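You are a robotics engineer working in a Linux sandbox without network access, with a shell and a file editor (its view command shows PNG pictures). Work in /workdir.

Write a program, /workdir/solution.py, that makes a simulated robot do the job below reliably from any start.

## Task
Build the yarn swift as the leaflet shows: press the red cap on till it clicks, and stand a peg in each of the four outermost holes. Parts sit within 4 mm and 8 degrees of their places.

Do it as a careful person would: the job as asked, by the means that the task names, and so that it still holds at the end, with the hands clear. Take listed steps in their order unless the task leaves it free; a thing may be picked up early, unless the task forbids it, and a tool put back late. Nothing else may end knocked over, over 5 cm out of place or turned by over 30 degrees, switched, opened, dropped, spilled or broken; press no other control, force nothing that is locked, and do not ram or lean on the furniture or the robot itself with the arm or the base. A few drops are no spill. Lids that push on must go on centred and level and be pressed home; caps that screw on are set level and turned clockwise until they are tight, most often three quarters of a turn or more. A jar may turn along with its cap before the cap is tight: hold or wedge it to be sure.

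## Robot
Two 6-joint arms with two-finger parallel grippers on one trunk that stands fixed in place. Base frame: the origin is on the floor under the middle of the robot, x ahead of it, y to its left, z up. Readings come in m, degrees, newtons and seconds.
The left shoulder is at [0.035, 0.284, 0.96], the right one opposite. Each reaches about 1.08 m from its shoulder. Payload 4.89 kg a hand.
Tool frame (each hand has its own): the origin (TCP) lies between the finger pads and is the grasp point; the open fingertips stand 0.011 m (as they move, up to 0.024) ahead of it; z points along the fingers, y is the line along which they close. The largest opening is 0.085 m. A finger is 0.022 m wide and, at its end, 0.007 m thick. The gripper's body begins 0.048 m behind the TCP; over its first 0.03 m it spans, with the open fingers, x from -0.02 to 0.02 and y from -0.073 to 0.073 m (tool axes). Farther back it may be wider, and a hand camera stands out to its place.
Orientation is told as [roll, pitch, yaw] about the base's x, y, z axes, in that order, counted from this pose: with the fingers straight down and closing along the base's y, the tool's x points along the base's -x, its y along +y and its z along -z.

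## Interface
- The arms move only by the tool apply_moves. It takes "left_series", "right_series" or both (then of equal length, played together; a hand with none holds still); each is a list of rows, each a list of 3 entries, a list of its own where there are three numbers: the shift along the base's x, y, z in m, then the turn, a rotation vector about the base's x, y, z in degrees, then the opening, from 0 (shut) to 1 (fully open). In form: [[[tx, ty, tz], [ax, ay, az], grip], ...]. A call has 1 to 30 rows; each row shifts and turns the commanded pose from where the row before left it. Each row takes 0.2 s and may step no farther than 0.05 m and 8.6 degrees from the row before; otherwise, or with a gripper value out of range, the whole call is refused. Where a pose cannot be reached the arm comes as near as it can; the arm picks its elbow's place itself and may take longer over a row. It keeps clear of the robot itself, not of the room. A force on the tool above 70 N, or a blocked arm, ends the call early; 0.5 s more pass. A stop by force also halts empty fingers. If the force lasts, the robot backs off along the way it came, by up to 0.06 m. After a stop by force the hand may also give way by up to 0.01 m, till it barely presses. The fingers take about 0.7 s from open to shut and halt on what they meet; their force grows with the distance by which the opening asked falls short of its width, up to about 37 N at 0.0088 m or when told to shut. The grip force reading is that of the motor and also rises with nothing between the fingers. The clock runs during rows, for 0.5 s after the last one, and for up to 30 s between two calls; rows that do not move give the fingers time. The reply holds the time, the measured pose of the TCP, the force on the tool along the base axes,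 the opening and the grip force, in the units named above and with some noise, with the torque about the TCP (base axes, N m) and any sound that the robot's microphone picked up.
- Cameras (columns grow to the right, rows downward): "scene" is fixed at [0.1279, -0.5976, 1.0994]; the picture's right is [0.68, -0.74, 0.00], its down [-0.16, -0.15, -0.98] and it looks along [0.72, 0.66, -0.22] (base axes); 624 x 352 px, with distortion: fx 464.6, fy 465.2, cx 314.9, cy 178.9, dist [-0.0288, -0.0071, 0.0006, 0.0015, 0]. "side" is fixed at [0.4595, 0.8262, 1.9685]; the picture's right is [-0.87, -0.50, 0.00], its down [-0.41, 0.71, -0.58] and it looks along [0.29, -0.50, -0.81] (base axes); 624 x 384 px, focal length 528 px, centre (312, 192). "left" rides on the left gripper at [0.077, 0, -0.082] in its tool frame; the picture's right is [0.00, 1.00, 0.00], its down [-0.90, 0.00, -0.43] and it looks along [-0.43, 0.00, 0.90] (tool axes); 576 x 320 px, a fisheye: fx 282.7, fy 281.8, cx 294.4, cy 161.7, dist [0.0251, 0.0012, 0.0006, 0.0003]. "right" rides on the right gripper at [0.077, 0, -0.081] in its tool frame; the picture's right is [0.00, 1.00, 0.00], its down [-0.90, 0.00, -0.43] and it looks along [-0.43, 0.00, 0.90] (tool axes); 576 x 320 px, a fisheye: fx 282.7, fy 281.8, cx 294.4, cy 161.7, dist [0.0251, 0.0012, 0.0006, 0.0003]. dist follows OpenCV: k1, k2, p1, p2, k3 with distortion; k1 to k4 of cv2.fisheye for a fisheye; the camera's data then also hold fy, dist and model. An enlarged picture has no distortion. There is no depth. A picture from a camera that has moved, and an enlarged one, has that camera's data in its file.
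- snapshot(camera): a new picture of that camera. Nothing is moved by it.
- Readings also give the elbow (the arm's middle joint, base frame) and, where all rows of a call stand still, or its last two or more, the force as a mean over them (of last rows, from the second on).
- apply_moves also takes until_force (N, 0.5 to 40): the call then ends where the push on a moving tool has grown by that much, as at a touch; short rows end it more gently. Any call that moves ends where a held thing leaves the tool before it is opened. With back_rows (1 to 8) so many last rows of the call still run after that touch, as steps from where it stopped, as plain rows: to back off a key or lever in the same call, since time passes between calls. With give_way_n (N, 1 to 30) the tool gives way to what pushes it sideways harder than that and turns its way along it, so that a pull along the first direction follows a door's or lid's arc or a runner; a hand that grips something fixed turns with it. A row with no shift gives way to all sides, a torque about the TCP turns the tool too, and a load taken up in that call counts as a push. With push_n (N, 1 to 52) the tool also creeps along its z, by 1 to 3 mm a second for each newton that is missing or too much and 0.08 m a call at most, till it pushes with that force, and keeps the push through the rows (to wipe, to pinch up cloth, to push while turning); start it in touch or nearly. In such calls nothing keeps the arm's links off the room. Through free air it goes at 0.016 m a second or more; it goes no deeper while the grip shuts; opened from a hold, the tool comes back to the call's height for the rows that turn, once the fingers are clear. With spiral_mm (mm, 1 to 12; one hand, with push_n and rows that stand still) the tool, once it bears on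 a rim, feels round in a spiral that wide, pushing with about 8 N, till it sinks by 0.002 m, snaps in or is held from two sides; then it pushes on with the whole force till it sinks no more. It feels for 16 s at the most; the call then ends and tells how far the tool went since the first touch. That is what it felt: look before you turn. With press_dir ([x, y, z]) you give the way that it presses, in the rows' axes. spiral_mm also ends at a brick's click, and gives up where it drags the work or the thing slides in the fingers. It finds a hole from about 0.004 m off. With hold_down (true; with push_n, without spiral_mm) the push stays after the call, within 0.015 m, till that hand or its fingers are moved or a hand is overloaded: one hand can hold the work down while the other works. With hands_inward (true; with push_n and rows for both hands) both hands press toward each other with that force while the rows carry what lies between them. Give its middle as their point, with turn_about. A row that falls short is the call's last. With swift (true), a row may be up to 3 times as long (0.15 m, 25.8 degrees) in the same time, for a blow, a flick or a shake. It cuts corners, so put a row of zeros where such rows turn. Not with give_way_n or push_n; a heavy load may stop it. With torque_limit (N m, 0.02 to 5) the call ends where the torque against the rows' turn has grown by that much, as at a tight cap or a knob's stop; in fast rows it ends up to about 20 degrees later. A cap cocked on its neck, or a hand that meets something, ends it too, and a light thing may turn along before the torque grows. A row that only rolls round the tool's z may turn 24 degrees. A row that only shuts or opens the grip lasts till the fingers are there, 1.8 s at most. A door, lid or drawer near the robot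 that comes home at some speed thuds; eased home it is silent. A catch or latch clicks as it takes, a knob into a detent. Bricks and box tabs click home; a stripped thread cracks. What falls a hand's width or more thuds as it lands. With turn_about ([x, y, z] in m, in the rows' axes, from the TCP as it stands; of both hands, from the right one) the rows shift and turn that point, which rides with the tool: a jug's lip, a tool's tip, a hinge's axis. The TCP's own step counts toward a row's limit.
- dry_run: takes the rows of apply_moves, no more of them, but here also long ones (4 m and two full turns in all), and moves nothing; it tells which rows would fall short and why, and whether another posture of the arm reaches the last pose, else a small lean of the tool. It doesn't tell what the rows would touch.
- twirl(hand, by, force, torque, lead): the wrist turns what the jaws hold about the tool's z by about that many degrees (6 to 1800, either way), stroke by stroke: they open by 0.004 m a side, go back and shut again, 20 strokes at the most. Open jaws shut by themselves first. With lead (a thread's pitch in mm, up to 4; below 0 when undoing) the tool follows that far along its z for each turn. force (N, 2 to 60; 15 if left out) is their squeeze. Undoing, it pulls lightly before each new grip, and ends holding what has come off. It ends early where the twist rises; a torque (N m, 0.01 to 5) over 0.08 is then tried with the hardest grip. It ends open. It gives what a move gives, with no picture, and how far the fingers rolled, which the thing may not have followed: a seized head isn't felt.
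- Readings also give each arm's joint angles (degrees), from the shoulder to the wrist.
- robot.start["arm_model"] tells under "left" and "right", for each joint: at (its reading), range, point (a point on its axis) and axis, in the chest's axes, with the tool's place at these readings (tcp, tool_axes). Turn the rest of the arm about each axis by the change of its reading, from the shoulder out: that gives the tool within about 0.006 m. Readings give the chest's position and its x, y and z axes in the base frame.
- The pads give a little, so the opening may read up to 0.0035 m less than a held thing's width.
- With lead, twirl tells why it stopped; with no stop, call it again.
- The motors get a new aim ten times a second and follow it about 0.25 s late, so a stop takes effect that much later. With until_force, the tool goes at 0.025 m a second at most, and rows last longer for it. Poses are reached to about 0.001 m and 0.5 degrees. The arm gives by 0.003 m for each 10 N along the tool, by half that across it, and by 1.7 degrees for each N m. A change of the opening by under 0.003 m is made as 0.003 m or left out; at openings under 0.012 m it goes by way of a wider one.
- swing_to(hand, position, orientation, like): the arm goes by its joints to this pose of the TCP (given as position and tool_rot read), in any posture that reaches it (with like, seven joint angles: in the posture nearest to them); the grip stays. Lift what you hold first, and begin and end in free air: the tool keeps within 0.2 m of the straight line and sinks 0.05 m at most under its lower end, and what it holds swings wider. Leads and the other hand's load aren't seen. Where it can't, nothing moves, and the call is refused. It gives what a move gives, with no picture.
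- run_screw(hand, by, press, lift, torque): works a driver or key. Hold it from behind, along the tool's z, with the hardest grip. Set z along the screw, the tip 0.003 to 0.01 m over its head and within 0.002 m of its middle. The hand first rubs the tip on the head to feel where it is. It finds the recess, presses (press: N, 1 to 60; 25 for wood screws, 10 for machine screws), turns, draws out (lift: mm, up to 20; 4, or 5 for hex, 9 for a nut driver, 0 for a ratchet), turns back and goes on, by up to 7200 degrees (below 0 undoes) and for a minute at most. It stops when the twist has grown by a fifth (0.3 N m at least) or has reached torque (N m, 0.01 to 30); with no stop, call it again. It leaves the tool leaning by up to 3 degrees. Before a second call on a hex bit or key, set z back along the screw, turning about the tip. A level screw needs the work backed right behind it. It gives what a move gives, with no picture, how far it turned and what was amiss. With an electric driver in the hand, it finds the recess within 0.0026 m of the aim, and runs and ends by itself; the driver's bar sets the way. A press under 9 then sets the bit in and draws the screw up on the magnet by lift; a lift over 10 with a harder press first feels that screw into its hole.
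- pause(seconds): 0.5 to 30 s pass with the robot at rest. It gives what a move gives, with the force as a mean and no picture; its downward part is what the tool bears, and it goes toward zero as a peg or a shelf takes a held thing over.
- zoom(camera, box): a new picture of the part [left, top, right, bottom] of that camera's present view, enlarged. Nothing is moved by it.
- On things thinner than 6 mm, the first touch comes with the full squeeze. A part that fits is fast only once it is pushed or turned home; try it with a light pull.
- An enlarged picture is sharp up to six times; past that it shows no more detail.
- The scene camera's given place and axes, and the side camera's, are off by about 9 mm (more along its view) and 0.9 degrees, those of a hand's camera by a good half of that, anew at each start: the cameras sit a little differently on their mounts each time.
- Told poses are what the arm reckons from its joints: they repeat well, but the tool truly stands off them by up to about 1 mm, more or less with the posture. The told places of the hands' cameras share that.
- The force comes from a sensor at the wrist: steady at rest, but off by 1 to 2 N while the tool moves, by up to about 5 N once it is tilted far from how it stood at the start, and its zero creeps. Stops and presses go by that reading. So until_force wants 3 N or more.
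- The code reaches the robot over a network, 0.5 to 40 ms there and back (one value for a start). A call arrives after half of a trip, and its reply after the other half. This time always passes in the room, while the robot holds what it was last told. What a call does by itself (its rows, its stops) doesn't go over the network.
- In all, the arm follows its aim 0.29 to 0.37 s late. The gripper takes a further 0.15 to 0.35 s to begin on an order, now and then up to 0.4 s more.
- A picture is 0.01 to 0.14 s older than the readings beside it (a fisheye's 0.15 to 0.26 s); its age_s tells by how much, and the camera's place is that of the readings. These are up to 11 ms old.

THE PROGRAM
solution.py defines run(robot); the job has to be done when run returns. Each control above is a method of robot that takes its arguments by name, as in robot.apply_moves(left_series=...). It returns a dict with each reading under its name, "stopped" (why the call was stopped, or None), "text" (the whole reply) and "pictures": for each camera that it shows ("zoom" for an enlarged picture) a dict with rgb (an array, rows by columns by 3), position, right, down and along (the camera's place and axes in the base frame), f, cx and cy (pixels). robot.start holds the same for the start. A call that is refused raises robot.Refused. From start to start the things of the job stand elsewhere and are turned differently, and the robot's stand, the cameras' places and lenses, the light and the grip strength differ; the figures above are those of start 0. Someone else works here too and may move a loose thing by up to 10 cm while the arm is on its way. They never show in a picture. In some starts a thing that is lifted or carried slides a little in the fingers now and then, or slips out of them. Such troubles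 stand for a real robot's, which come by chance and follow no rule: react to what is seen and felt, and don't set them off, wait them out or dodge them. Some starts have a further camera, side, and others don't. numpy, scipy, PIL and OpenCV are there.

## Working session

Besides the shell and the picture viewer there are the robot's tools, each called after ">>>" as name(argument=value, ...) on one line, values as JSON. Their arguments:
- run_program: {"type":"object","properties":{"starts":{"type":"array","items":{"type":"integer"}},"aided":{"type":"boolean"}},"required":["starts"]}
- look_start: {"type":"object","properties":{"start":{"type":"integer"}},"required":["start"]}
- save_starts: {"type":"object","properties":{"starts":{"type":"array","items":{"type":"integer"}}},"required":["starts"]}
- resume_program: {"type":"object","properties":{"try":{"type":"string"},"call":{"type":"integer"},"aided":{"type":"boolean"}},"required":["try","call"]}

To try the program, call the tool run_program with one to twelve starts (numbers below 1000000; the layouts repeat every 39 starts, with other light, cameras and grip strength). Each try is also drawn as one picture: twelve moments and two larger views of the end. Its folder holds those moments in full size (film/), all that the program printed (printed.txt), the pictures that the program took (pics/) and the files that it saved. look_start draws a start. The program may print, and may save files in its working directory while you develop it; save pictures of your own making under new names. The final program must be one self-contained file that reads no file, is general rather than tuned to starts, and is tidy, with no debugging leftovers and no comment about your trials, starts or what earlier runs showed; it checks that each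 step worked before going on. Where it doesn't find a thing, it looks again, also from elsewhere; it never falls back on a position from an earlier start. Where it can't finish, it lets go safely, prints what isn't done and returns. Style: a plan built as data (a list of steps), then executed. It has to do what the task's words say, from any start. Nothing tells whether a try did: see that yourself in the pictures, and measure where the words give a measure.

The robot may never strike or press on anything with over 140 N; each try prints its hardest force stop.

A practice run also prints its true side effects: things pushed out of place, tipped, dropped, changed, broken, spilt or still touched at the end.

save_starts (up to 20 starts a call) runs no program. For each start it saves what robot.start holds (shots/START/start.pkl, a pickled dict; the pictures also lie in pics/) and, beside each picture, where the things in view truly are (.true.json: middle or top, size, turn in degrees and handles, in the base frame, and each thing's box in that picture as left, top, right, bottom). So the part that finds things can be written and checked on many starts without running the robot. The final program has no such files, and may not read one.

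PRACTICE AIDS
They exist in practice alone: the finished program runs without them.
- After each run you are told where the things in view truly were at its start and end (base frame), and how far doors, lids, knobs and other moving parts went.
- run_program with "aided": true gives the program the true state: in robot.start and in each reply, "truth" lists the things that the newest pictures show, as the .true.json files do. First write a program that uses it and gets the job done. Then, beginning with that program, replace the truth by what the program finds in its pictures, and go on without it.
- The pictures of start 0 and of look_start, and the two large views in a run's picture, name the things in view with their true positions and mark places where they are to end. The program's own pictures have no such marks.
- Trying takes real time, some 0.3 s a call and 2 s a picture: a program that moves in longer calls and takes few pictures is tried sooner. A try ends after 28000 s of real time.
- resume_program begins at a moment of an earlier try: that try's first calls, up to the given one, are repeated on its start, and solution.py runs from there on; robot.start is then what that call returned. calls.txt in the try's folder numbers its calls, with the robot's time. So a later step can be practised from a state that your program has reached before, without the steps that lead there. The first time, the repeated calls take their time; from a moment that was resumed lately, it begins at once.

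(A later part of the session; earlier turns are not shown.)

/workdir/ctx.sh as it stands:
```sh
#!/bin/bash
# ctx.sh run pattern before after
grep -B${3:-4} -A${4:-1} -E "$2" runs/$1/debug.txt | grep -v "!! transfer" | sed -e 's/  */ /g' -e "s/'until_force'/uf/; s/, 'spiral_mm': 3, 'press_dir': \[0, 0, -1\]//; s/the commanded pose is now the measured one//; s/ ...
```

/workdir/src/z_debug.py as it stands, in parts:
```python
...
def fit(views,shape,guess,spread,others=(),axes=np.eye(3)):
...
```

```bash
cd /workdir && ls runs | tail -20 && ls runs/011_start0 && cat start0/pics/000_side.json | head -c 600; cat show.py dev.py t_plan.py t_refit.py
```

```text
007_start4
007_start5
007_start6
007_start9
008_start0
008_start1
008_start2
008_start5
009_start0
009_start5
010_start0
010_start5
011_start0
011_start1
011_start2
011_start3
011_start4
011_start5
011_start6
011_start7
calls.txt
debug.txt
film
film.png
fits.pkl
pics
printed.txt
solution.py
{"position": [0.4595, 0.8262, 1.9685], "right": [-0.8662, -0.4997, 0.0], "down": [-0.407, 0.7056, -0.58], "along": [0.2898, -0.5024, -0.8146], "f": 527.5, "cx": 312.0, "cy": 192.0, "age_s": 0.026}exec(open('dev.py').read())
r=Run(sys.argv[1]); ims=[]
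for i in sys.argv[2:]:
    if i.startswith('r'): ims+=[v.lens['rgb'] for v in r.fit(int(i[1:]))['views']]
    else: ims+=r.draw(int(i))
sheet(ims,'tmp/show.png',cols=min(3,len(ims)),s=0.8)
import glob,pickle,sys,time
for f in sorted(glob.glob('/workdir/src/[a-f]_*.py')): exec(compile(open(f).read(),f,'exec'))
np.set_printoptions(precision=2,suppress=True,linewidth=170)
def draw(view,thing,others=(),img=None):
    im=view.lens['rgb'].copy() if img is None else img
    rows,out=view.edges(thing,others)
    if len(rows):
        px,n=view.trace(thing.pose,rows)
        off,cl=view.nearest_edges(px,n,3)
        for p,o,c in zip(px,off,cl):
            col=(0,255,0) if c>0 and abs(o)<0.8+0.15*view.pixels_per_mm(thing.pose[:3,3]) else (255,0,255)
            cv2.circle(im,(int(p[0]*16),int(p[1]*16)),20,col,-1,cv2.LINE_AA,4)
    return im
def sheet(ims,fn,cols=4,s=0.8):
    ims=[cv2.resize(i,None,fx=s,fy=s,interpolation=cv2.INTER_AREA) for i in ims]
    h=max(i.shape[0] for i in ims); w=max(i.shape[1] for i in ims)
    M=np.zeros((h*((len(ims)+cols-1)//cols),w*cols,3),'u1')
    for k,i in enumerate(ims): M[k//cols*h:k//cols*h+i.shape[0],k%cols*w:k%cols*w+i.shape[1]]=i
    cv2.imwrite(fn,M[...,::-1])
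def oldview(p,mounts):
    h=p['cam']; st=p['state']
    return View(p,mounts[h],pose(st[h+'_position'],Rotation.from_euler('xyz',st[h+'_tool_rot'],degrees=True).as_matrix()@FINGERS_DOWN),st[h+'_grip_width'],None)
def show(T): return f"{T[:3,3]*1e3} yaw {heading(T[:3,0]):.2f} tilt {tilt(T):.2f}"
import os,json,re
from PIL import Image
class Run:
    """Rebuilds the views and fits of a dev run."""
    def __init__(s,d):
        s.d=d if '/' in d else 'runs/'+d; s.fits=pickle.load(open(s.d+'/fits.pkl','rb')); s.pics={}
        for f in sorted(glob.glob(s.d+'/pics/*.json')):
            if 'true' not in f: s.pics[f]=json.load(open(f))
    def view(s,m):
        L=m['lens']
        best=min(s.pics,key=lambda f:np.abs(np.array(s.pics[f]['position'])-L['position']).sum()*1e3+np.abs(np.array(s.pics[f]['along'])-L['along']).sum()*100+abs(s.pics[f]['f']-L['f'])+abs(s.pics[f]['cx']-L['cx'])+1e-4*abs(int(os.path.basename(f).split('_')[0])-L['n']))
        v=View(dict(L,rgb=np.array(Image.open(best[:-5]+'.png').convert('RGB'))),m['mount'].copy(),m['tool'],m['width'],m.get('load') and Thing(globals()[m['load'][0]],m['load'][1])); v.file=best; return v
    def fit(s,i):
        f=s.fits[i]; sh=lambda k: globals()[k] if isinstance(k,str) else Block(*k)
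        return dict(views=[s.view(m) for m in f['views']],shape=sh(f['shape']),guess=f['guess'],spread=f['spread'],others=[Thing(sh(k),p) for k,p in f['others']],axes=f['axes'])
    def draw(s,i):
        a=s.fit(i); return [draw(v,Thing(a['shape'],s.fits[i]['pose']),a['others']) for v in a['views']]
exec(open('dev.py').read()); from truth import *
def world(s):
    class R: start=pickle.load(open(f'shots/{s}/start.pkl','rb'))
    b=Builder(R); T,sp=truth_of(s); b.height=.749
    b.board.pose=level((sp[0]+.005,sp[1],.7445)); b.foot.pose=level((*sp,.763),-45); k=0
    for t in T:
        n={'cross foot':'cross foot','swift hub':'hub','brass collar':'collar','spindle cap':'cap'}.get(t['name'])
        P=level(t['centre'],t['yaw'] if n=='cross foot' else 0)
        if t['name']=='swift arm': n='lower arm' if t['tilt']<90 else 'upper arm'
        elif t['name']=='yarn peg': k+=1; n=f'peg {k}'
        elif n and t['tilt']>60: P=level(t['centre'],t['yaw'])@pose(0,LYING[0])
        elif n and t['tilt']>5: P=P@pose(0,turn([0,-t['tilt'],0]))
        if n: b.parts[n].pose=P
    b.find_all(); return b
def desc(T):
    z=T[:3,2]; l=np.degrees(np.arccos(-z[2])); return f"y{heading(np.cross(T[:3,1],UP)):.0f} l{l*(1 if T[2,0]<0 else -1):.0f}"
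def fake(self,way):
    way.arm.load,way.arm.hold=way.part,inverse(way.grasp); way.twist=self.best_twist(way.arm,way.seat); way.arm.load=None
    a,b=way.part.pose@way.grasp,way.seat.pose@way.twist@way.grasp
    near=min((Thing(way.part.shape,way.seat.pose).distance(o.outline()).min(),o.name) for o in self.others(way.part,*self.fixtures) if not o.placed) if not all(o.placed for o in self.others(way.part,*self.fixtures)) else (1,)
    if near[0]<0.02: print('      NEAR',near)
    print(f"   {way.part.name:10s} {way.arm.side[0]} cost {way.cost:.1f} pick {desc(a)} place {desc(b)} at {way.seat.pose[:2,3]} tcp {way.grasp[:3,3]*1e3} {'REST' if way.seat.support is self.board else ''} {time.time()-self.t:.1f}s"); self.t=time.time()
    way.part.pose=way.seat.pose@way.twist; return True
if __name__=='__main__':
  Builder.transfer=fake
  for s in map(int,sys.argv[1:]):
    b=world(s); print(s,b.foot.pose[:2,3]); b.t=time.time()
    for st in PLAN[3:-1]:
        try: st.action(b,**st.details)
        except Setback as e: print('   FAIL',st.aim,e)
exec(open('dev.py').read())
r=Run(sys.argv[1])
for i,f in enumerate(r.fits):
    if len(f['views'])>1:
        t=time.time(); o=fit(**r.fit(i)); print(i,f['shape'],f"{f['support']:.2f} -> {o.support:.2f}",show(o.pose),(o.pose-f['pose'])[:3,3]*1e3,f"{time.time()-t:.1f}")
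```

View /workdir/start0/pics/000_scene.png

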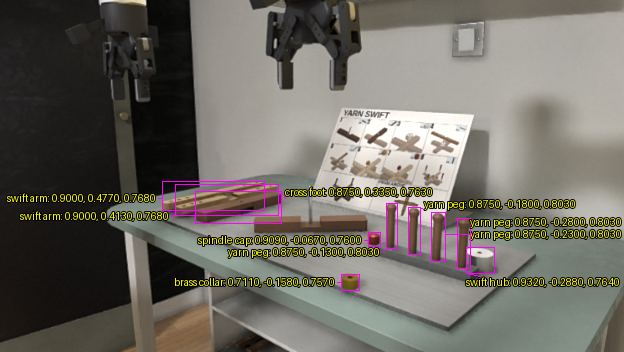

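```bash
cd /workdir && cat runs/011_start6/printed.txt; grep -n "TRANSFER\|!!\|-> check_seat" runs/011_start6/debug.txt | cut -c1-200; echo; awk '/TRANSFER peg/{c++} c>=1' runs/011_start6/debug.txt | sed -e 's/  */ /g' | cut -c1-220 | head -120
```

```text
The yarn swift is built.
55:[ 138.8 #72] TRANSFER cross foot left cost 4.5 pick [692.22 244.   777.16] y-17 l10 seat [836.    45.4  764.32] real 235
74:[ 188.5 #92]   -> check_seat True
76:[ 188.5 #92] TRANSFER hub right cost 2.6 pick [ 895.44 -135.55  777.99] y-0 l10 seat [835.64  45.71 793.17] real 296
95:[ 231.5 #112]   -> check_seat True
97:[ 231.5 #112] TRANSFER lower arm left cost 4.5 pick [805.86 363.55 787.87] y0 l-0 seat [834.05  44.51 816.16] real 358
116:[ 275.3 #132]   -> check_seat True
118:[ 275.3 #132] TRANSFER upper arm left cost 5.0 pick [805.93 427.27 787.54] y0 l0 seat [836.    45.18 816.89] real 417
137:[ 315.0 #150]   -> check_seat True
139:[ 315.0 #150] TRANSFER collar right cost 4.6 pick [ 759.78 -340.18  779.05] y-0 l10 seat [835.67  46.09 834.09] real 478
159:[ 358.8 #169]   -> check_seat True
161:[ 358.8 #169] TRANSFER cap left cost 4.0 pick [ 648.77 -297.4   778.43] y-45 l10 seat [834.1   44.63 852.86] real 546
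181:[ 400.7 #188]   -> check_seat True
183:[ 400.7 #188] TRANSFER peg 1 left cost 1.9 pick [ 820.11 -178.36  811.19] y-30 l30 seat [944.33 150.04 861.95] real 619
203:[ 440.4 #206]   -> check_seat True
205:[ 440.4 #206] TRANSFER peg 4 right cost 1.9 pick [ 819.73 -331.42  810.9 ] y15 l30 seat [942.33 -60.79 862.22] real 687
225:[ 484.4 #225]   -> check_seat True
227:[ 484.4 #225] TRANSFER peg 3 right cost 1.9 pick [ 819.75 -281.65  810.97] y15 l30 seat [728.71 151.51 860.76] real 763
246:[ 520.1 #242]   -> check_seat True
248:[ 520.1 #242] TRANSFER peg 2 left cost 2.1 pick [ 820.84 -227.09  810.94] y-45 l30 seat [727.94 -61.   861.  ] real 830
268:[ 564.0 #264]   -> check_seat False
270:[ 564.0 #264] TRANSFER peg 2 left cost 1.9 pick [721.16 -54.55 870.15] y-30 l30 seat [730.75 -60.95 861.91] real 928
289:[ 597.3 #281]   -> check_seat True

[ 400.7 #188] TRANSFER peg 1 left cost 1.9 pick [ 820.11 -178.36 811.19] y-30 l30 seat [944.33 150.04 861.95] real 619
[ 411.2 #192] fit84 SPINDLE_FOOT [190, 192] sup 0.86 [835.82 45.36 764.16] yaw -44.8 tilt 0.1 d [-0.68 -0.35 0.22] [0. 0.02 0.2 ] | spindle foot err [0.82 0.36 1.16] yaw -45.0 tilt 0 1.3s
[ 411.2 #192] fit85 LOWER_ARM [190, 192] sup 0.98 [836.35 45.4 817.31] yaw -45.1 tilt 0.1 d [ 0.06 -0.04 0.01] [ 0. 0.03 -0.1 ] | swift arm err [0.35 0.4 1.31] yaw 45.0 tilt 180 1.2s
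[ 411.2 #192] fit86 UPPER_ARM [190, 192] sup 0.93 [836.62 45.15 817.26] yaw 44.5 tilt 0.1 d [-0.01 0.01 0.15] [-0.01 0.04 -0.23] | swift arm err [0.62 0.15 1.26] yaw 45.0 tilt 180 1.3s
[ 411.2 #192] PICK 
[ 416.4 #193] move left 1 {} [794.7 80.7 957.4] F [-0.5, -0.6, -1.1] T [0.07, -0.09, 0.02] w 0.0295 []
[ 418.8 #195] fit87 PEG [195] sup 0.97 [ 826.28 -179.7 804.32] yaw -0.0 tilt 0.1 d [2.28 0.93 0.95] [ 0.14 -0.02 0. ] | yarn peg err [1.28 0.3 1.32] yaw -90.0 tilt 0 0.2s
[ 423.1 #196] move left 17 {'until_force': 6} [ 822.8 -176.8 812.1] F [0.9, 0.3, -0.1] T [-0.09, 0.1, -0.06] w 0.0295 []
[ 424.3 #197] move left 1 {} [ 822.8 -176.8 812.1] F [0.7, 0.1, -0.4] T [-0.11, 0.06, -0.05] w 0.0155 []
[ 426.3 #198] PLACE 
[ 430.4 #200] fit88 PEG [200] sup 0.92 [943.42 151.03 893.57] yaw 14.4 tilt 0.2 d [ 0.25 0.43 -0.01] [-0.05 -0.13 0.03] | yarn peg err [1.42 0.03 0.57] yaw -75.0 tilt 0 0.2s
[ 430.4 #200] fit89 PEG [200] sup 0.93 [943.27 151.07 893.64] yaw 14.4 tilt 0.2 d [ 0.35 0.42 -0.15] [-0.05 -0.24 0.04] | yarn peg err [1.27 0.07 0.64] yaw -75.0 tilt 0 0.2s
[ 430.4 #200] fit90 UPPER_ARM [200] sup 0.90 [836.12 45.19 817.16] yaw 44.6 tilt 0.1 d [-0.33 0.37 -0.1 ] [-0. 0.01 0.07] | swift arm err [0.12 0.19 1.16] yaw 45.0 tilt 180 0.2s
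[ 430.4 #200] LOWER [938.83 151.14 870.01] y-15 l30
[ 432.4 #201] move left 4 {'until_force': 5} [939. 151.8 890. ] F [0.6, 0.8, 0.4] T [-0.16, 0.09, -0.07] w 0.0155 []
[ 436.1 #202] move left 15 {'until_force': 5} [938.9 151.9 867.5] F [0.4, 0.7, 0.6] T [-0.12, 0.05, -0.06] w 0.0155 []
[ 436.1 #202] -> lower True
[ 437.5 #203] move left 1 {} [938.9 151.9 867.4] F [0.4, 0.4, 0.3] T [-0.11, 0.07, -0.05] w 0.0302 []
[ 439.3 #204] CHECK_SEAT [943.06 150.41 862.08] yaw 44.6 tilt 0.0
[ 440.4 #206] fit91 PEG [206] sup 0.93 [943.2 150.51 861.94] yaw 14.5 tilt 0.2 d [-0.09 -0.64 2.37] [ 0.21 0.1 -0. ] | yarn peg err [1.2 0.51 0.94] yaw -75.0 tilt 0 0.2s
[ 440.4 #206] -> check_seat True
[ 440.4 #206] -> transfer True
[ 440.4 #206] TRANSFER peg 4 right cost 1.9 pick [ 819.73 -331.42 810.9 ] y15 l30 seat [942.33 -60.79 862.22] real 687
[ 454.5 #211] fit92 SPINDLE_FOOT [209, 211] sup 0.88 [834. 43.95 763.27] yaw -45.0 tilt 0.1 d [-0.3 -2.29 -0.9 ] [ 0. -0.03 -0.14] | spindle foot err [-1. -1.05 0.27] yaw -45.0 tilt 0 1.6s
[ 454.5 #211] fit93 LOWER_ARM [209, 211] sup 0.97 [834.5 44.11 816.13] yaw -45.2 tilt 0.1 d [-0.07 0.08 -0.29] [ 0. -0.1 -0.02] | swift arm err [-0.5 -0.89 0.13] yaw -45.0 tilt 0 1.1s
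[ 454.5 #211] fit94 UPPER_ARM [209, 211] sup 0.94 [834.62 43.93 815.93] yaw 44.5 tilt 0.0 d [ 0.35 -0.14 -0.33] [-0.01 0. 0.07] | swift arm err [-0.38 -1.07 -0.07] yaw -45.0 tilt 0 1.0s
[ 454.5 #211] PICK 
[ 459.5 #212] move right 1 {} [678.5 45.9 890.1] F [2.4, 0.3, -1.5] T [-0.03, 0.18, -0.04] w 0.0299 []
[ 462.8 #214] fit95 PEG [214] sup 0.94 [ 824.35 -330.27 802.78] yaw -0.0 tilt 0.0 d [ 0.28 -0.01 -0.3 ] [ 0.02 -0.11 -0. ] | yarn peg err [-0.65 -0.27 -0.22] yaw -90.0 tilt 0 0.2s
[ 467.3 #215] move right 18 {'until_force': 6} [ 820.8 -330.7 810.8] F [2.0, 0.5, -0.6] T [-0.05, 0.22, 0.0] w 0.0299 []
[ 468.5 #216] move right 1 {} [ 820.8 -330.8 810.7] F [2.1, 0.4, -0.7] T [-0.05, 0.22, 0.02] w 0.0155 []
[ 470.6 #217] PLACE 
[ 474.6 #219] fit96 PEG [219] sup 0.86 [939.23 -61.9 892.24] yaw -0.3 tilt 0.6 d [ 0.38 -0.16 -0.06] [ 0.16 0.34 -0.09] | yarn peg err [-0.77 0.1 0.24] yaw -90.0 tilt 0 0.1s
[ 474.6 #219] fit97 PEG [219] sup 0.86 [938.9 -61.89 892.41] yaw -0.3 tilt 0.5 d [ 0.57 -0.06 -0.37] [ 0.27 0.2 -0.14] | yarn peg err [-1.1 0.11 0.41] yaw -90.0 tilt 0 0.1s
[ 474.6 #219] fit98 LOWER_ARM [219] sup 0.89 [834.32 44.9 815.97] yaw -45.2 tilt 0.1 d [-0.69 0.43 -0.16] [-0. 0.02 0. ] | swift arm err [-0.68 -0.1 -0.03] yaw -45.0 tilt 0 0.1s
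[ 474.6 #219] LOWER [935.86 -62.46 869.09] y15 l30
[ 476.5 #220] move right 4 {'until_force': 5} [935.6 -61.9 889.6] F [2.0, 0.9, -0.8] T [-0.11, 0.19, -0.04] w 0.0155 []
[ 480.1 #221] move right 15 {'until_force': 5} [935.5 -62.4 867. ] F [2.1, 0.5, -0.5] T [-0.06, 0.2, -0.01] w 0.0155 []
[ 480.1 #221] -> lower True
[ 481.5 #222] move right 1 {} [935.5 -62.4 866.9] F [2.2, 0.7, -1.2] T [-0.07, 0.21, -0.01] w 0.0302 []
[ 483.4 #223] CHECK_SEAT [939.95 -61.52 861.17] yaw -45.2 tilt 0.0
[ 484.4 #225] fit99 PEG [225] sup 0.93 [939.34 -61.5 861.01] yaw -0.4 tilt 0.2 d [-0.26 -0.01 1.93] [ 0.2 0.24 -0. ] | yarn peg err [-0.66 -0.5 0.01] yaw -90.0 tilt 0 0.1s
[ 484.4 #225] -> check_seat True
[ 484.4 #225] -> transfer True
[ 484.4 #225] TRANSFER peg 3 right cost 1.9 pick [ 819.75 -281.65 810.97] y15 l30 seat [728.71 151.51 860.76] real 763
[ 491.2 #229] fit100 SPINDLE_FOOT [227, 229] sup 0.88 [834.11 44.1 762.95] yaw -45.2 tilt 0.1 d [-0.02 0.19 -0.32] [ 0. -0.01 -0.24] | spindle foot err [-0.89 -0.9 -0.05] yaw -45.0 tilt 0 1.0s
[ 491.2 #229] fit101 LOWER_ARM [227, 229] sup 0.95 [834.53 45.04 815.77] yaw -45.7 tilt 0.1 d [0.08 0.06 0.12] [ 0. 0.03 -0.18] | swift arm err [-0.47 0.04 -0.23] yaw -45.0 tilt 0 0.9s
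[ 491.2 #229] fit102 UPPER_ARM [227, 229] sup 0.94 [834.61 44.36 815.78] yaw 44.6 tilt 0.1 d [0.11 0.28 0.17] [-0.01 0.06 0.39] | swift arm err [-0.39 -0.64 -0.22] yaw -45.0 tilt 0 1.0s
[ 491.2 #229] PICK 
[ 497.2 #231] fit103 PEG [231] sup 0.97 [ 824.4 -280.26 803.09] yaw -0.0 tilt 0.0 d [ 0.3 0.24 -0.07] [ 0.05 -0.07 -0. ] | yarn peg err [-0.6 -0.26 0.09] yaw -90.0 tilt 0 0.2s
[ 501.6 #232] move right 18 {'until_force': 6} [ 819.9 -280.9 811.1] F [1.6, 0.7, -1.2] T [-0.05, 0.12, -0.02] w 0.0302 []
[ 502.8 #233] move right 1 {} [ 819.9 -280.9 811. ] F [1.9, 0.8, -1.1] T [-0.08, 0.15, -0.04] w 0.0155 []
[ 504.9 #234] PLACE 
[ 510.2 #236] fit104 PEG [236] sup 0.96 [729.54 151.32 891.8 ] yaw 14.1 tilt 0.3 d [ 0.35 -0.14 0.17] [ 0.09 0.09 -0.05] | yarn peg err [-0.46 -0.68 -0.2 ] yaw -76.0 tilt 0 0.1s
[ 510.2 #236] fit105 PEG [236] sup 0.96 [729.52 151.34 891.79] yaw 14.1 tilt 0.3 d [ 0.36 -0.12 0.17] [ 0.14 0.06 -0.06] | yarn peg err [-0.48 -0.66 -0.21] yaw -76.0 tilt 0 0.1s
[ 510.2 #236] fit106 LOWER_ARM [236] sup 0.81 [834.04 44.46 815.87] yaw -45.6 tilt 0.1 d [ 0.07 -0.76 0.1 ] [0. 0. 0.08] | swift arm err [-0.96 -0.54 -0.13] yaw -45.0 tilt 0 0.1s
[ 510.2 #236] LOWER [725.26 149.68 868.84] y29 l30
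[ 512.1 #237] move right 4 {'until_force': 5} [725.7 149.4 888.8] F [1.7, 0.6, -1.0] T [-0.07, 0.18, 0.0] w 0.0155 []
[ 515.7 #238] move right 15 {'until_force': 5} [725. 149.2 866.4] F [1.8, 1.2, -0.4] T [-0.08, 0.18, 0.02] w 0.0155 []
[ 515.7 #238] -> lower True
[ 517.3 #239] move right 1 {} [725. 149.2 866.3] F [2.1, 0.8, -1.0] T [-0.06, 0.19, 0.03] w 0.0302 []
[ 519.1 #240] CHECK_SEAT [729.07 151.68 860.72] yaw -45.6 tilt 0.0
[ 520.1 #242] fit107 PEG [242] sup 0.99 [729.13 150.62 861.1 ] yaw 14.1 tilt 0.2 d [ 0.16 -0.6 2.82] [ 0.09 0.27 -0. ] | yarn peg err [-0.87 -0.38 0.1 ] yaw -76.0 tilt 0 0.1s
[ 520.1 #242] -> check_seat True
[ 520.1 #242] -> transfer True
[ 520.1 #242] TRANSFER peg 2 left cost 2.1 pick [ 820.84 -227.09 810.94] y-45 l30 seat [727.94 -61. 861. ] real 830
[ 533.2 #247] fit108 SPINDLE_FOOT [245, 247] sup 0.90 [835.9 45.47 763.78] yaw -45.0 tilt 0.1 d [0.28 2.24 0.83] [0. 0. 0.23] | spindle foot err [0.9 0.47 0.78] yaw -45.0 tilt 0 1.0s
[ 533.2 #247] fit109 LOWER_ARM [245, 247] sup 0.98 [836.31 45.53 817.14] yaw -45.1 tilt 0.1 d [0.55 0.13 0.44] [-0.01 0.03 0.27] | swift arm err [0.31 0.53 1.14] yaw -45.0 tilt 0 0.9s
[ 533.2 #247] fit110 UPPER_ARM [245, 247] sup 0.90 [836.6 45.48 816.92] yaw 45.1 tilt 0.1 d [-0.04 -0.32 0.31] [-0. 0.01 0.19] | swift arm err [0.6 0.48 0.92] yaw -45.0 tilt 0 1.0s
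[ 533.2 #247] PICK 
[ 539.0 #249] fit111 PEG [249] sup 0.98 [ 826.17 -229.96 804.07] yaw -0.0 tilt 0.1 d [2.16 0.33 0.94] [ 0.21 -0. 0. ] | yarn peg err [1.17 0.04 1.07] yaw -90.0 tilt 0 0.3s
[ 543.3 #250] move left 17 {'until_force': 6} [ 823.2 -226.9 812.1] F [0.3, 1.3, 0.0] T [-0.19, 0.04, -0.08] w 0.0302 []
[ 544.7 #251] move left 1 {} [ 823.2 -226.9 812. ] F [0.7, 1.3, 0.3] T [-0.17, 0.1, -0.1] w 0.0158 []
[ 546.7 #252] PLACE 
[ 549.3 #254] fit112 PEG [254] sup 0.86 [730.92 -60.26 892.86] yaw 15.0 tilt 0.3 d [0.14 0.41 0.44] [ 0.1 -0.13 -0.06] | yarn peg err [ 0.92 -0.26 0.86] yaw -75.0 tilt 1 0.1s
[ 549.3 #254] fit113 PEG [254] sup 0.87 [731.12 -60.38 892.67] yaw 14.9 tilt 0.3 d [0.03 0.4 0.72] [ 0.09 -0.12 -0.05] | yarn peg err [ 1.12 -0.38 0.67] yaw -75.0 tilt 1 0.1s
[ 549.3 #254] fit114 UPPER_ARM [254] sup 0.89 [836.63 45.21 816.69] yaw 45.1 tilt 0.1 d [-0.17 -0.22 -0.23] [-0. -0.01 0.01] | swift arm err [0.63 0.21 0.69] yaw -45.0 tilt 0 0.1s
[ 549.3 #254] LOWER [726.56 -59.03 870.17] y-30 l30
[ 551.2 #255] move left 4 {'until_force': 5} [726.8 -58.5 890.5] F [0.7, 0.5, 0.0] T [-0.1, 0.1, -0.08] w 0.0158 []
[ 554.8 #256] move left 15 {'until_force': 5} [726.6 -58.9 868.4] F [0.8, -0.1, -0.1] T [-0.04, 0.07, -0.03] w 0.0158 []
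[ 554.8 #256] -> lower True
[ 556.0 #257] move left 1 {} [726.6 -58.8 868.4] F [1.1, 0.1, -0.3] T [-0.07, 0.1, -0.05] w 0.0302 []
[ 557.8 #258] CHECK_SEAT [730.75 -60.95 861.91] yaw 45.1 tilt 0.0
[ 558.9 #260] fit115 PEG [260] sup 0.84 [726.06 -57.48 861.88] yaw 15.0 tilt 0.4 d [-3.72 4.48 1.75] [-0.1 -0.04 0. ] | yarn peg err [ 2.06 -0.48 0.88] yaw -57.0 tilt 0 0.2s
[ 564.0 #264] fit116 PEG [262, 264] sup 0.97 [725.07 -56.8 862.34] yaw 15.0 tilt 0.1 d [-0.78 0.91 0.47] [ 0.26 0.27 -0. ] | yarn peg err [1.07 0.2 1.34] yaw -57.0 tilt 0 0.6s
[ 564.0 #264] -> check_seat False
[ 564.0 #264] -> transfer False
[ 564.0 #264] TRANSFER peg 2 left cost 1.9 pick [721.16 -54.55 870.15] y-30 l30 seat [730.75 -60.95 861.91] real 928
[ 571.9 #268] fit117 SPINDLE_FOOT [266, 268] sup 0.87 [835.98 45.48 764.14] yaw -45.0 tilt 0.1 d [0.06 0.07 0.35] [0. 0.01 0. ] | spindle foot err [0.98 0.48 1.14] yaw -45.0 tilt 0 1.0s
[ 571.9 #268] fit118 LOWER_ARM [266, 268] sup 0.94 [835.93 45.39 817.36] yaw -45.5 tilt 0.1 d [-0.23 -0.43 -0.13] [ 0.02 0.01 -0.41] | swift arm err [0.93 0.39 1.36] yaw -46.0 tilt 0 1.1s
[ 571.9 #268] fit119 UPPER_ARM [266, 268] sup 0.94 [836.24 45.29 816.87] yaw 42.8 tilt 0.0 d [-0.28 0.41 -0.18] [-0.02 -0.07 -2.3 ] | swift arm err [1.24 0.29 0.87] yaw -46.0 tilt 0 1.0s
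[ 571.9 #268] PICK 
[ 578.5 #270] fit120 PEG [270] sup 0.99 [725.53 -56.91 861.99] yaw 0.0 tilt 0.1 d [ 0.45 -0.11 -0.35] [0.07 0.1 0. ] | yarn peg err [1.53 0.09 0.99] yaw -57.0 tilt 0 0.1s
[ 582.9 #271] move left 18 {'until_force': 6} [722.1 -54.5 869.9] F [0.9, 0.8, -0.1] T [-0.14, 0.1, -0.08] w 0.0302 []
[ 584.3 #272] move left 1 {} [722.1 -54.5 870. ] F [0.9, 0.6, 0.3] T [-0.14, 0.12, -0.09] w 0.0158 []
[ 586.3 #273] PLACE 
[ 587.8 #275] fit121 PEG [275] sup 0.83 [726.55 -56.51 892.96] yaw -2.1 tilt 0.3 d [0.01 0.16 0.14] [ 0.13 -0.12 -0.07] | yarn peg err [ 1.55 -0.51 0.96] yaw -60.0 tilt 0 0.1s
[ 587.8 #275] fit122 PEG [275] sup 0.83 [726.58 -56.52 892.91] yaw -2.1 tilt 0.4 d [0.01 0.17 0.2 ] [ 0.16 -0.17 -0.04] | yarn peg err [ 1.58 -0.52 0.91] yaw -60.0 tilt 0 0.1s
[ 587.8 #275] fit123 UPPER_ARM [275] sup 0.93 [836.06 44.93 816.76] yaw 42.8 tilt 0.0 d [-0.38 -0.15 -0.11] [-0. -0.01 0.01] | swift arm err [ 1.06 -0.07 0.76] yaw -46.0 tilt 0 0.1s
[ 587.8 #275] LOWER [722.02 -54.69 869.7 ] y-32 l30
[ 589.6 #276] move left 4 {'until_force': 5} [722.6 -54.3 889.3] F [1.0, 1.1, 0.1] T [-0.16, 0.14, -0.11] w 0.0158 []
[ 593.2 #277] move left 15 {'until_force': 5} [721.9 -54.7 866.8] F [1.5, 0.2, 0.7] T [-0.04, 0.19, -0.08] w 0.0158 []
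[ 593.2 #277] -> lower True
[ 594.5 #278] move left 1 {} [721.9 -54.8 866.8] F [0.9, 0.4, 0.6] T [-0.06, 0.15, -0.05] w 0.0302 []
[ 596.3 #279] CHECK_SEAT [725.97 -56.96 861.75] yaw 42.8 tilt 0.0
[ 597.3 #281] fit124 PEG [281] sup 0.99 [724.94 -54.8 861.99] yaw -2.1 tilt 0.2 d [-0.99 2.12 3.14] [-0.02 -0.01 -0. ] | yarn peg err [0.94 0.2 0.99] yaw -103.0 tilt 0 0.3s
[ 597.3 #281] -> check_seat True
[ 597.3 #281] -> transfer True
[ 603.4 #283] END spindle foot True [835.98 45.48 764.14] yaw -45.0 tilt 0.1
[ 603.4 #283] END cross foot True [836.27 45.06 763.75] yaw 44.9 tilt 0.2
[ 603.4 #283] END lower arm True [835.93 45.39 817.36] yaw -45.5 tilt 0.1
[ 603.4 #283] END upper arm True [836.06 44.93 816.76] yaw 42.8 tilt 0.0
[ 603.4 #283] END peg 1 True [943.59 150.38 861.94] yaw 14.4 tilt 0.1
[ 603.4 #283] END peg 2 True [724.94 -54.8 861.99] yaw -2.1 tilt 0.2
[ 603.4 #283] END peg 3 True [730.59 151.54 862.34] yaw 14.4 tilt 0.2
[ 603.4 #283] END peg 4 True [941.32 -59.99 861.86] yaw -0.4 tilt 0.2
[ 603.4 #283] END hub True [835.45 45.43 793.09] yaw 30.1 tilt 0.2
[ 603.4 #283] END collar True [836.56 45.3 834.07] yaw 44.9 tilt 0.1
[ 603.4 #283] END cap True [835.52 45.77 855.84] yaw 30.2 tilt 0.1
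[ 603.4 #283] real 1014.3360240459442
```

```bash
cd /workdir && for s in 0 2 3 5; do echo == $s; awk '/TRANSFER cap/{c=1} /TRANSFER peg/{c=0} c' runs/011_start$s/debug.txt | sed -e 's/  */ /g' | cut -c1-260 | tail -12; done
```

```text
== 0
[ 450.2 #203] fit88 CAP [203] sup 0.75 [880.27 95.44 883.77] yaw -13.7 tilt 1.2 d [ 1.25 -0.19 -2.62] [ 0.15 -1.17 -0.07] | spindle cap err [-0.73 0.44 1.77] yaw 36.0 tilt 0 0.2s
[ 450.2 #203] fit89 SPINDLE_FOOT [203] sup 0.79 [882.55 95.28 763.13] yaw -43.9 tilt 0.0 d [ 0.39 -0.09 0.03] [-0. 0.02 -0.04] | spindle foot err [ 0.55 -0.72 0.13] yaw -44.0 tilt 0 0.2s
[ 450.2 #203] LOWER [875.63 97.17 870.68] y-14 l25
[ 452.1 #204] move left 4 {'until_force': 5} [876.1 97.1 889. ] F [0.6, -0.5, -1.0] T [0.04, 0.02, 0.04] w 0.0256 []
[ 455.5 #205] move left 13 {'until_force': 5} [875.7 97.3 873.1] F [0.4, -0.6, 0.9] T [0.07, 0.04, 0.06] w 0.0256 ['stopped in row 13 (left hand): TOUCH']
[ 463.2 #206] move left 1 {'push_n': 32, 'spiral_mm': 3, 'press_dir': [0, 0, -1]} [872.7 98. 870.9] F [0.1, -0.9, 1.6] T [0.06, 0.03, 0.08] w 0.0256 ['the left tool went since the first touch: [-0.0028, 0.0007, -0.0021]', 'heard: snap', 'stopped in row 1 (left
[ 463.2 #206] -> lower True
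[ 464.4 #207] move left 1 {} [872.7 98. 870.9] F [1.1, -0.4, -0.6] T [0.03, 0.1, 0.02] w 0.0404 []
[ 466.1 #208] CHECK_SEAT [882.54 95.3 852.63] yaw -43.9 tilt 0.0
[ 467.1 #210] fit90 CAP [210] sup 0.95 [880.69 95.53 853.63] yaw -13.5 tilt 0.1 d [ 0.3 -0.27 0.36] [ 0.3 2.94 -0. ] | spindle cap err [ 0.69 -0.47 0.63] yaw 35.0 tilt 0 0.1s
[ 467.1 #210] -> check_seat True
[ 467.1 #210] -> transfer True
== 2
[ 400.8 #184] fit83 SPINDLE_FOOT [184] sup 0.64 [834.69 95.33 762.71] yaw -45.1 tilt 0.2 d [-0.23 0.51 0.26] [-0.01 -0. 0. ] | spindle foot err [-0.31 0.33 -0.29] yaw -45.0 tilt 0 0.2s
[ 400.8 #184] LOWER [821.34 94.88 866.69] y-0 l49
[ 402.9 #185] move right 4 {'until_force': 5} [820.9 95.1 884.9] F [0.1, 1.9, 1.5] T [-0.17, 0.2, -0.23] w 0.0256 []
[ 406.2 #186] move right 13 {'until_force': 5} [820.3 94.9 869.6] F [-0.8, 2.6, 2.7] T [-0.21, 0.22, -0.31] w 0.0256 ['stopped in row 13 (right hand): TOUCH']
[ 423.5 #187] move right 1 {'push_n': 32, 'spiral_mm': 3, 'press_dir': [0, 0, -1]} [821.8 94.8 869.1] F [-3.9, 9.7, 9.6] T [-0.01, 0.11, -0.16] w 0.0256 ['the right tool went since the first touch: [0.0014, -0.0001, -0.0002]']
[ 424.9 #188] move right 3 {'until_force': 5} [821.3 95.2 868. ] F [0.0, 3.5, 2.3] T [-0.25, 0.09, -0.28] w 0.0256 ['heard: snap', 'stopped in row 3 (right hand): TOUCH']
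[ 424.9 #188] -> lower True
[ 426.2 #189] move right 1 {} [822.2 94.2 867.9] F [-0.3, 1.9, 1.2] T [-0.17, 0.12, -0.24] w 0.0404 []
[ 427.9 #190] CHECK_SEAT [834.48 95.21 852.21] yaw -45.1 tilt 0.0
[ 429.0 #192] fit84 CAP [192] sup 0.86 [835.56 96.14 853.42] yaw -177.5 tilt 0.1 d [-0.92 0.13 -0.31] [ 0.33 -0.81 -0. ] | spindle cap err [-1.44 0.14 0.42] yaw 18.0 tilt 0 0.2s
[ 429.0 #192] -> check_seat True
[ 429.0 #192] -> transfer True
== 3
[ 457.2 #212] fit90 CAP [212] sup 0.84 [883.19 45.1 879.66] yaw 14.8 tilt 0.9 d [ 0.1 0.39 -0.3 ] [-0.09 -0.69 0.05] | spindle cap err [-1.81 0.1 -1.34] yaw -93.0 tilt 1 0.1s
[ 457.2 #212] fit91 SPINDLE_FOOT [212] sup 0.81 [883.86 45.56 760.58] yaw -45.2 tilt 0.0 d [-0.1 0.22 0.06] [-0. -0. 0.] | spindle foot err [-1.14 0.56 -2.42] yaw -45.0 tilt 0 0.1s
[ 457.2 #212] LOWER [877.62 43.59 869.69] y15 l20
[ 459.1 #213] move right 4 {'until_force': 5} [877.4 42.9 887.7] F [1.1, -0.9, 0.3] T [0.09, 0.15, 0.09] w 0.0257 []
[ 462.5 #214] move right 13 {'until_force': 5} [877.5 43.4 872.1] F [1.7, -1.0, 1.6] T [0.2, 0.3, 0.11] w 0.0257 ['stopped in row 13 (right hand): TOUCH']
[ 479.8 #215] move right 1 {'push_n': 32, 'spiral_mm': 3, 'press_dir': [0, 0, -1]} [878.1 42.8 871.6] F [-3.4, 0.9, 8.5] T [0.11, 0.11, 0.06] w 0.0257 ['the right tool went since the first touch: [0.0006, -0.0003, -0.0002]']
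[ 479.8 #215] -> lower True
[ 481.6 #216] move right 1 {} [878.1 42.7 871. ] F [1.1, -0.8, 0.0] T [0.09, 0.14, 0.06] w 0.0396 []
[ 483.2 #217] CHECK_SEAT [883.8 45.6 850.08] yaw -45.2 tilt 0.0
[ 484.3 #219] fit92 CAP [219] sup 0.99 [884.33 44.99 852.13] yaw 14.3 tilt 0.2 d [-0.04 0.09 0.09] [-0.44 0.61 0. ] | spindle cap err [-1.67 0.99 -2.87] yaw -93.0 tilt 0 0.1s
[ 484.3 #219] -> check_seat True
[ 484.3 #219] -> transfer True
== 5
[ 507.5 #248] fit88 CAP [248] sup 0.76 [833.45 43.14 879.02] yaw 16.0 tilt 0.7 d [ 0.5 -0.36 1.1 ] [ 0.03 -0.55 -0.01] | spindle cap err [-0.55 0.14 -1.98] yaw 54.0 tilt 1 0.1s
[ 507.5 #248] fit89 CAP [248] sup 0.65 [830.49 44.02 881.55] yaw 16.0 tilt 3.2 d [ 2.22 -0.23 -2.51] [ 0.18 -3.14 -0.08] | spindle cap err [-3.51 1.02 0.55] yaw 54.0 tilt 1 0.1s
[ 507.5 #248] fit90 SPINDLE_FOOT [248] sup 0.81 [833.7 43.36 761. ] yaw -44.0 tilt 0.0 d [-0.6 -0.25 -0.2 ] [ 0.01 -0.01 0.03] | spindle foot err [-1.3 0.36 -2. ] yaw -44.0 tilt 0 0.2s
[ 507.5 #248] LOWER [826.34 45.52 870.57] y-14 l24
[ 509.4 #249] move left 4 {'until_force': 5} [826.1 45.1 889. ] F [-1.6, 0.7, -0.4] T [-0.11, -0.21, 0.01] w 0.026 []
[ 512.6 #250] move left 13 {'until_force': 5} [826.5 45.2 872.3] F [-1.3, 1.1, 3.8] T [-0.15, -0.15, -0.02] w 0.026 []
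[ 512.6 #250] -> lower True
[ 514.2 #251] move left 1 {} [826.4 45.3 872.3] F [-1.0, 1.0, -0.4] T [-0.15, -0.14, -0.01] w 0.0396 []
[ 515.8 #252] CHECK_SEAT [833.68 43.33 850.5 ] yaw -44.0 tilt 0.0
[ 516.8 #254] fit91 CAP [254] sup 0.93 [834.18 43.17 851.81] yaw 16.0 tilt 0.1 d [ 0.27 0.13 -0.47] [0.24 0.43 0. ] | spindle cap err [-0.82 0.17 -3.19] yaw 54.0 tilt 0 0.1s
[ 516.8 #254] -> check_seat True
[ 516.8 #254] -> transfer True
```

```bash
cd /workdir && grep -ho "heard: [a-z, ]*" runs/01[01]*/debug.txt | sort | uniq -c; for s in 1 3 4 5 7 0 2; do echo == $s; ./ctx.sh 011_start$s "!! (pick|place).*left the fingers" 5 0 210; done
```

```text
      1 heard: pop
      3 heard: snap
      3 heard: thud
== 1
[ 291.5 #137] fit63 UPPER_ARM [137] sup 1.00 [850.01 426.04 768.07] yaw -0.0 tilt 0.1 d [-0.21 0.08 -0.17] [-0.05 -0.04 -0.08] | swift arm err [ 0.01 -0.96 0.07] yaw 0.0 tilt 180 0.2s
[ 294.8 #138] move left 12 {uf: 6} [805.4 426.3 786.4] F [0.0, -0.3, 0.2] T [0.04, -0.01, 0.0] w 0.044 []
[ 297.0 #139] move left 1 {} [805.2 426.2 786.6] F [-0.7, -0.1, 0.8] T [0.0, -0.14, -0.01] w 0.03 []
[ 298.6 #140] PLACE 
[ 301.3 #141] move left 20 {} [803.6 283.3 911.6] F [-0.3, 0.5, 0.6] T [-0.1, -0.03, -0.01] w 0.0 ['heard: thud', 'stop 8 (left hand): the held thing left the tool; ']
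[ 301.3 #141] !! place the upper arm left the fingers
--
[ 347.9 #169] fit67 UPPER_ARM [169] sup 1.00 [848.28 354.96 768.31] yaw 8.4 tilt 0.2 d [-0.4 0.08 0.09] [-0.04 -0.11 -0.01] | swift arm err [ 0.28 -1.04 0.31] yaw 8.0 tilt 180 0.2s
[ 351.0 #170] move left 11 {uf: 6} [804.3 348.8 786.7] F [0.0, -0.4, -0.1] T [0.07, 0.01, -0.02] w 0.0443 []
[ 353.2 #171] move left 1 {} [804.2 348.8 786.7] F [0.0, -0.4, 0.1] T [0.08, 0.0, -0.01] w 0.03 []
[ 354.9 #172] PLACE 
[ 357.7 #173] move left 18 {} [802.4 195.2 911.7] F [0.0, 0.1, 0.0] T [-0.03, 0.0, -0.01] w 0.0 ['heard: thud', 'stop 9 (left hand): the held thing left the tool; ']
[ 357.7 #173] !! place the upper arm left the fingers
== 3
== 4
== 5
[ 254.8 #121] move left 1 {} [806.8 91.4 953.4] F [-0.1, 0.0, -0.1] T [-0.01, -0.01, 0.0] w 0.044 []
[ 257.6 #123] fit57 LOWER_ARM [123] sup 0.82 [848.29 362.5 765.92] yaw -0.0 tilt 0.2 d [-1.32 -0.56 0.43] [-0.01 -0.05 -0.08] | swift arm err [-1.71 -0.5 -2.08] yaw 0.0 tilt 0 0.3s
[ 260.8 #124] move left 11 {uf: 6} [803.3 362.4 784.2] F [0.1, 0.5, 0.3] T [-0.08, 0.01, 0.03] w 0.044 []
[ 262.8 #125] move left 1 {} [803.3 362.4 784.4] F [0.3, 0.1, -0.5] T [0.01, 0.06, 0.01] w 0.0299 []
[ 264.6 #126] move left 5 {} [803.6 362.1 833.6] F [0.2, 0.1, -0.2] T [-0.01, 0.04, 0.0] w 0.0 ['stop 5 (left hand): the held thing left the tool; ']
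[ 264.6 #126] !! pick the lower arm left the fingers
--
[ 347.1 #172] fit67 UPPER_ARM [172] sup 0.82 [848.33 427.13 766.09] yaw -0.0 tilt 0.3 d [-1.43 0.4 0.14] [-0. -0.15 -0.04] | swift arm err [-1.67 0.13 -1.91] yaw 0.0 tilt 180 0.3s
[ 350.4 #173] move left 12 {uf: 6} [804. 426.9 784.4] F [-0.1, 0.5, -0.2] T [-0.07, 0.0, 0.02] w 0.044 []
[ 352.2 #174] move left 1 {} [803.9 426.9 784.5] F [-0.3, 0.2, -0.3] T [-0.02, -0.01, 0.01] w 0.0299 []
[ 353.8 #175] PLACE 
[ 356.2 #176] move left 20 {} [803.1 342.7 909.7] F [0.3, 0.3, -0.6] T [-0.06, 0.07, 0.02] w 0.0 ['stop 6 (left hand): the held thing left the tool; ']
[ 356.2 #176] !! place the upper arm left the fingers
== 7
[ 245.4 #118] fit56 LOWER_ARM [118] sup 0.94 [849.84 362.44 767.5 ] yaw 0.0 tilt 0.4 d [-0.98 -0.46 0.19] [-0.01 -0.12 -0.06] | swift arm err [-0.16 -0.56 -0.5 ] yaw 0.0 tilt 0 0.3s
[ 248.6 #119] move left 11 {uf: 6} [804.8 362.4 785.8] F [0.5, 0.2, -0.2] T [-0.04, 0.07, 0.0] w 0.0441 []
[ 250.5 #120] move left 1 {} [804.8 362.5 785.9] F [0.5, 0.1, -0.4] T [-0.04, -0.09, 0.02] w 0.03 []
[ 252.1 #121] PLACE 
[ 254.6 #122] move left 16 {} [804.3 203.2 911. ] F [1.6, -0.3, -0.4] T [0.05, 0.26, -0.02] w 0.0 ['heard: thud', 'stop 9 (left hand): the held thing left the tool; ']
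[ 254.6 #122] !! place the lower arm left the fingers
== 0
== 2
```

```bash
cd /workdir && timeout 560 python3 t_plan.py 3 4 5 6 7 8 9 10 11 12 14 15 16 17 18 19 > tmp/plan.txt 2>&1; grep -c . tmp/plan.txt; grep -E "^[0-9]|FAIL|NEAR|REST" tmp/plan.txt; awk '/cost/{for(i=1;i<=NF;i++) if($i=="cost" && $(i+1)>7) print}' tmp/plan.txt
```

```text
178
3 [0.89 0.04]
4 [0.89 0.04]
5 [0.83 0.04]
6 [0.83 0.04]
7 [0.83 0.04]
8 [ 0.83 -0.01]
9 [0.83 0.04]
10 [0.83 0.04]
11 [0.83 0.04]
12 [ 0.83 -0.06]
14 [0.83 0.04]
15 [0.83 0.04]
16 [0.89 0.1 ]
17 [0.83 0.04]
18 [0.89 0.1 ]
19 [ 0.89 -0.01]
   cap        l cost 7.4 pick y-82 l33 place y-90 l30 at [0.89 0.17] tcp [-22.19   5.94  11.26] REST 1.8s
   cap        l cost 7.4 pick y-82 l33 place y-90 l30 at [0.89 0.17] tcp [-22.19   5.94  11.26] REST 1.8s
```

```bash
cd /workdir && cat > t_sup.py <<'E'
import re,sys,glob,collections,numpy as np
rows=[]
for d in sorted(sum((glob.glob(f'runs/{a}*') for a in sys.argv[1:]),[])):
    ctx=''
    for l in open(d+'/debug.txt'):
        m=re.match(r'\[.*?\] ([A-Z_]+)',l)
        if m: ctx=m[1]
        m=re.search(r'fit(\d+) (\w+) \[([^\]]*)\] sup ([\d.]+).*\| (.*) err \[([^\]]*)\]',l)
        if m: rows.append((d[5:],int(m[1]),ctx,m[2],len(m[3].split(',')),float(m[4]),m[5],np.linalg.norm(np.array(m[6].split(),float))))
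by=collections.defaultdict(list)
for r in rows: by[(r[2],r[3] if r[3] in('PEG','CAP','HUB','COLLAR','SPINDLE_FOOT') else 'BAR')].append(r)
for k,v in sorted(by.items()):
    t=sorted(r[5] for r in v if r[7]<4); f=sorted((r[5] for r in v if r[7]>=4),reverse=True)
    print(f"{k[0]:10s} {k[1]:12s} true n={len(t):3d} low {t[:5]} | false n={len(f)} high {f[:5]}")
E
python3 t_sup.py 011; grep -h "snap" runs/011_start0/debug.txt | cut -c1-700
```

```text
           SPINDLE_FOOT true n=  8 low [0.84, 0.84, 0.85, 0.85, 0.85] | false n=56 high [0.96, 0.96, 0.95, 0.93, 0.92]
CAL        SPINDLE_FOOT true n= 13 low [0.69, 0.82, 0.83, 0.84, 0.84] | false n=43 high [0.95, 0.93, 0.93, 0.93, 0.91]
CHECK_SEAT BAR          true n= 26 low [0.6, 0.79, 0.85, 0.88, 0.88] | false n=0 high []
CHECK_SEAT CAP          true n=  7 low [0.73, 0.86, 0.93, 0.95, 0.96] | false n=0 high []
CHECK_SEAT COLLAR       true n=  7 low [0.92, 0.92, 0.93, 0.94, 0.94] | false n=0 high []
CHECK_SEAT HUB          true n=  9 low [0.91, 0.93, 0.94, 0.95, 0.96] | false n=0 high []
CHECK_SEAT PEG          true n= 26 low [0.84, 0.87, 0.89, 0.89, 0.9] | false n=4 high [0.67, 0.57, 0.37, 0.28]
F          BAR          true n= 25 low [0.79, 0.81, 0.82, 0.83, 0.87] | false n=1 high [0.23]
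F          CAP          true n=  7 low [0.84, 0.87, 0.96, 0.96, 0.98] | false n=0 high []
F          COLLAR       true n=  8 low [0.36, 0.91, 0.94, 0.97, 0.97] | false n=3 high [0.33, 0.3, 0.21]
F          HUB          true n=  8 low [0.9, 0.95, 0.97, 0.98, 0.98] | false n=0 high []
F          PEG          true n= 21 low [0.84, 0.88, 0.89, 0.94, 0.94] | false n=0 high []
FIND       BAR          true n= 32 low [0.62, 0.63, 0.74, 0.75, 0.76] | false n=0 high []
FIND       CAP          true n= 53 low [0.16, 0.21, 0.23, 0.24, 0.25] | false n=27 high [0.78, 0.76, 0.76, 0.76, 0.46]
FIND       COLLAR       true n= 28 low [0.2, 0.22, 0.22, 0.23, 0.23] | false n=12 high [0.33, 0.32, 0.31, 0.3, 0.29]
FIND       HUB          true n= 15 low [0.19, 0.19, 0.2, 0.21, 0.21] | false n=25 high [0.28, 0.24, 0.24, 0.23, 0.23]
FIND       PEG          true n= 32 low [0.84, 0.85, 0.86, 0.86, 0.86] | false n=0 high []
PICK       BAR          true n=  9 low [0.82, 0.92, 0.94, 0.97, 1.0] | false n=0 high []
PICK       COLLAR       true n=  2 low [0.98, 0.99] | false n=0 high []
PICK       PEG          true n= 11 low [0.86, 0.92, 0.94, 0.95, 0.95] | false n=2 high [0.65, 0.07]
PLACE      BAR          true n= 75 low [0.05, 0.7, 0.7, 0.7, 0.75] | false n=0 high []
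PLACE      CAP          true n= 14 low [0.65, 0.71, 0.74, 0.75, 0.75] | false n=0 high []
PLACE      COLLAR       true n= 14 low [0.91, 0.91, 0.96, 0.97, 0.98] | false n=0 high []
PLACE      HUB          true n= 16 low [0.85, 0.85, 0.86, 0.86, 0.88] | false n=0 high []
PLACE      PEG          true n= 53 low [0.75, 0.8, 0.8, 0.81, 0.81] | false n=1 high [0.78]
PLACE      SPINDLE_FOOT true n= 46 low [0.0, 0.0, 0.0, 0.0, 0.0] | false n=0 high []
TRANSFER   BAR          true n=101 low [0.78, 0.8, 0.81, 0.83, 0.83] | false n=0 high []
TRANSFER   SPINDLE_FOOT true n= 85 low [0.45, 0.46, 0.74, 0.74, 0.75] | false n=0 high []
[ 463.2 #206]    move left 1 {'push_n': 32, 'spiral_mm': 3, 'press_dir': [0, 0, -1]} [872.7  98.  870.9] F [0.1, -0.9, 1.6] T [0.06, 0.03, 0.08] w 0.0256 ['the left tool went since the first touch: [-0.0028, 0.0007, -0.0021]', 'heard: snap', 'stopped in row 1 (left hand): it sank and bears again, or is held from two sides; the commanded pose is now the measured one']
```

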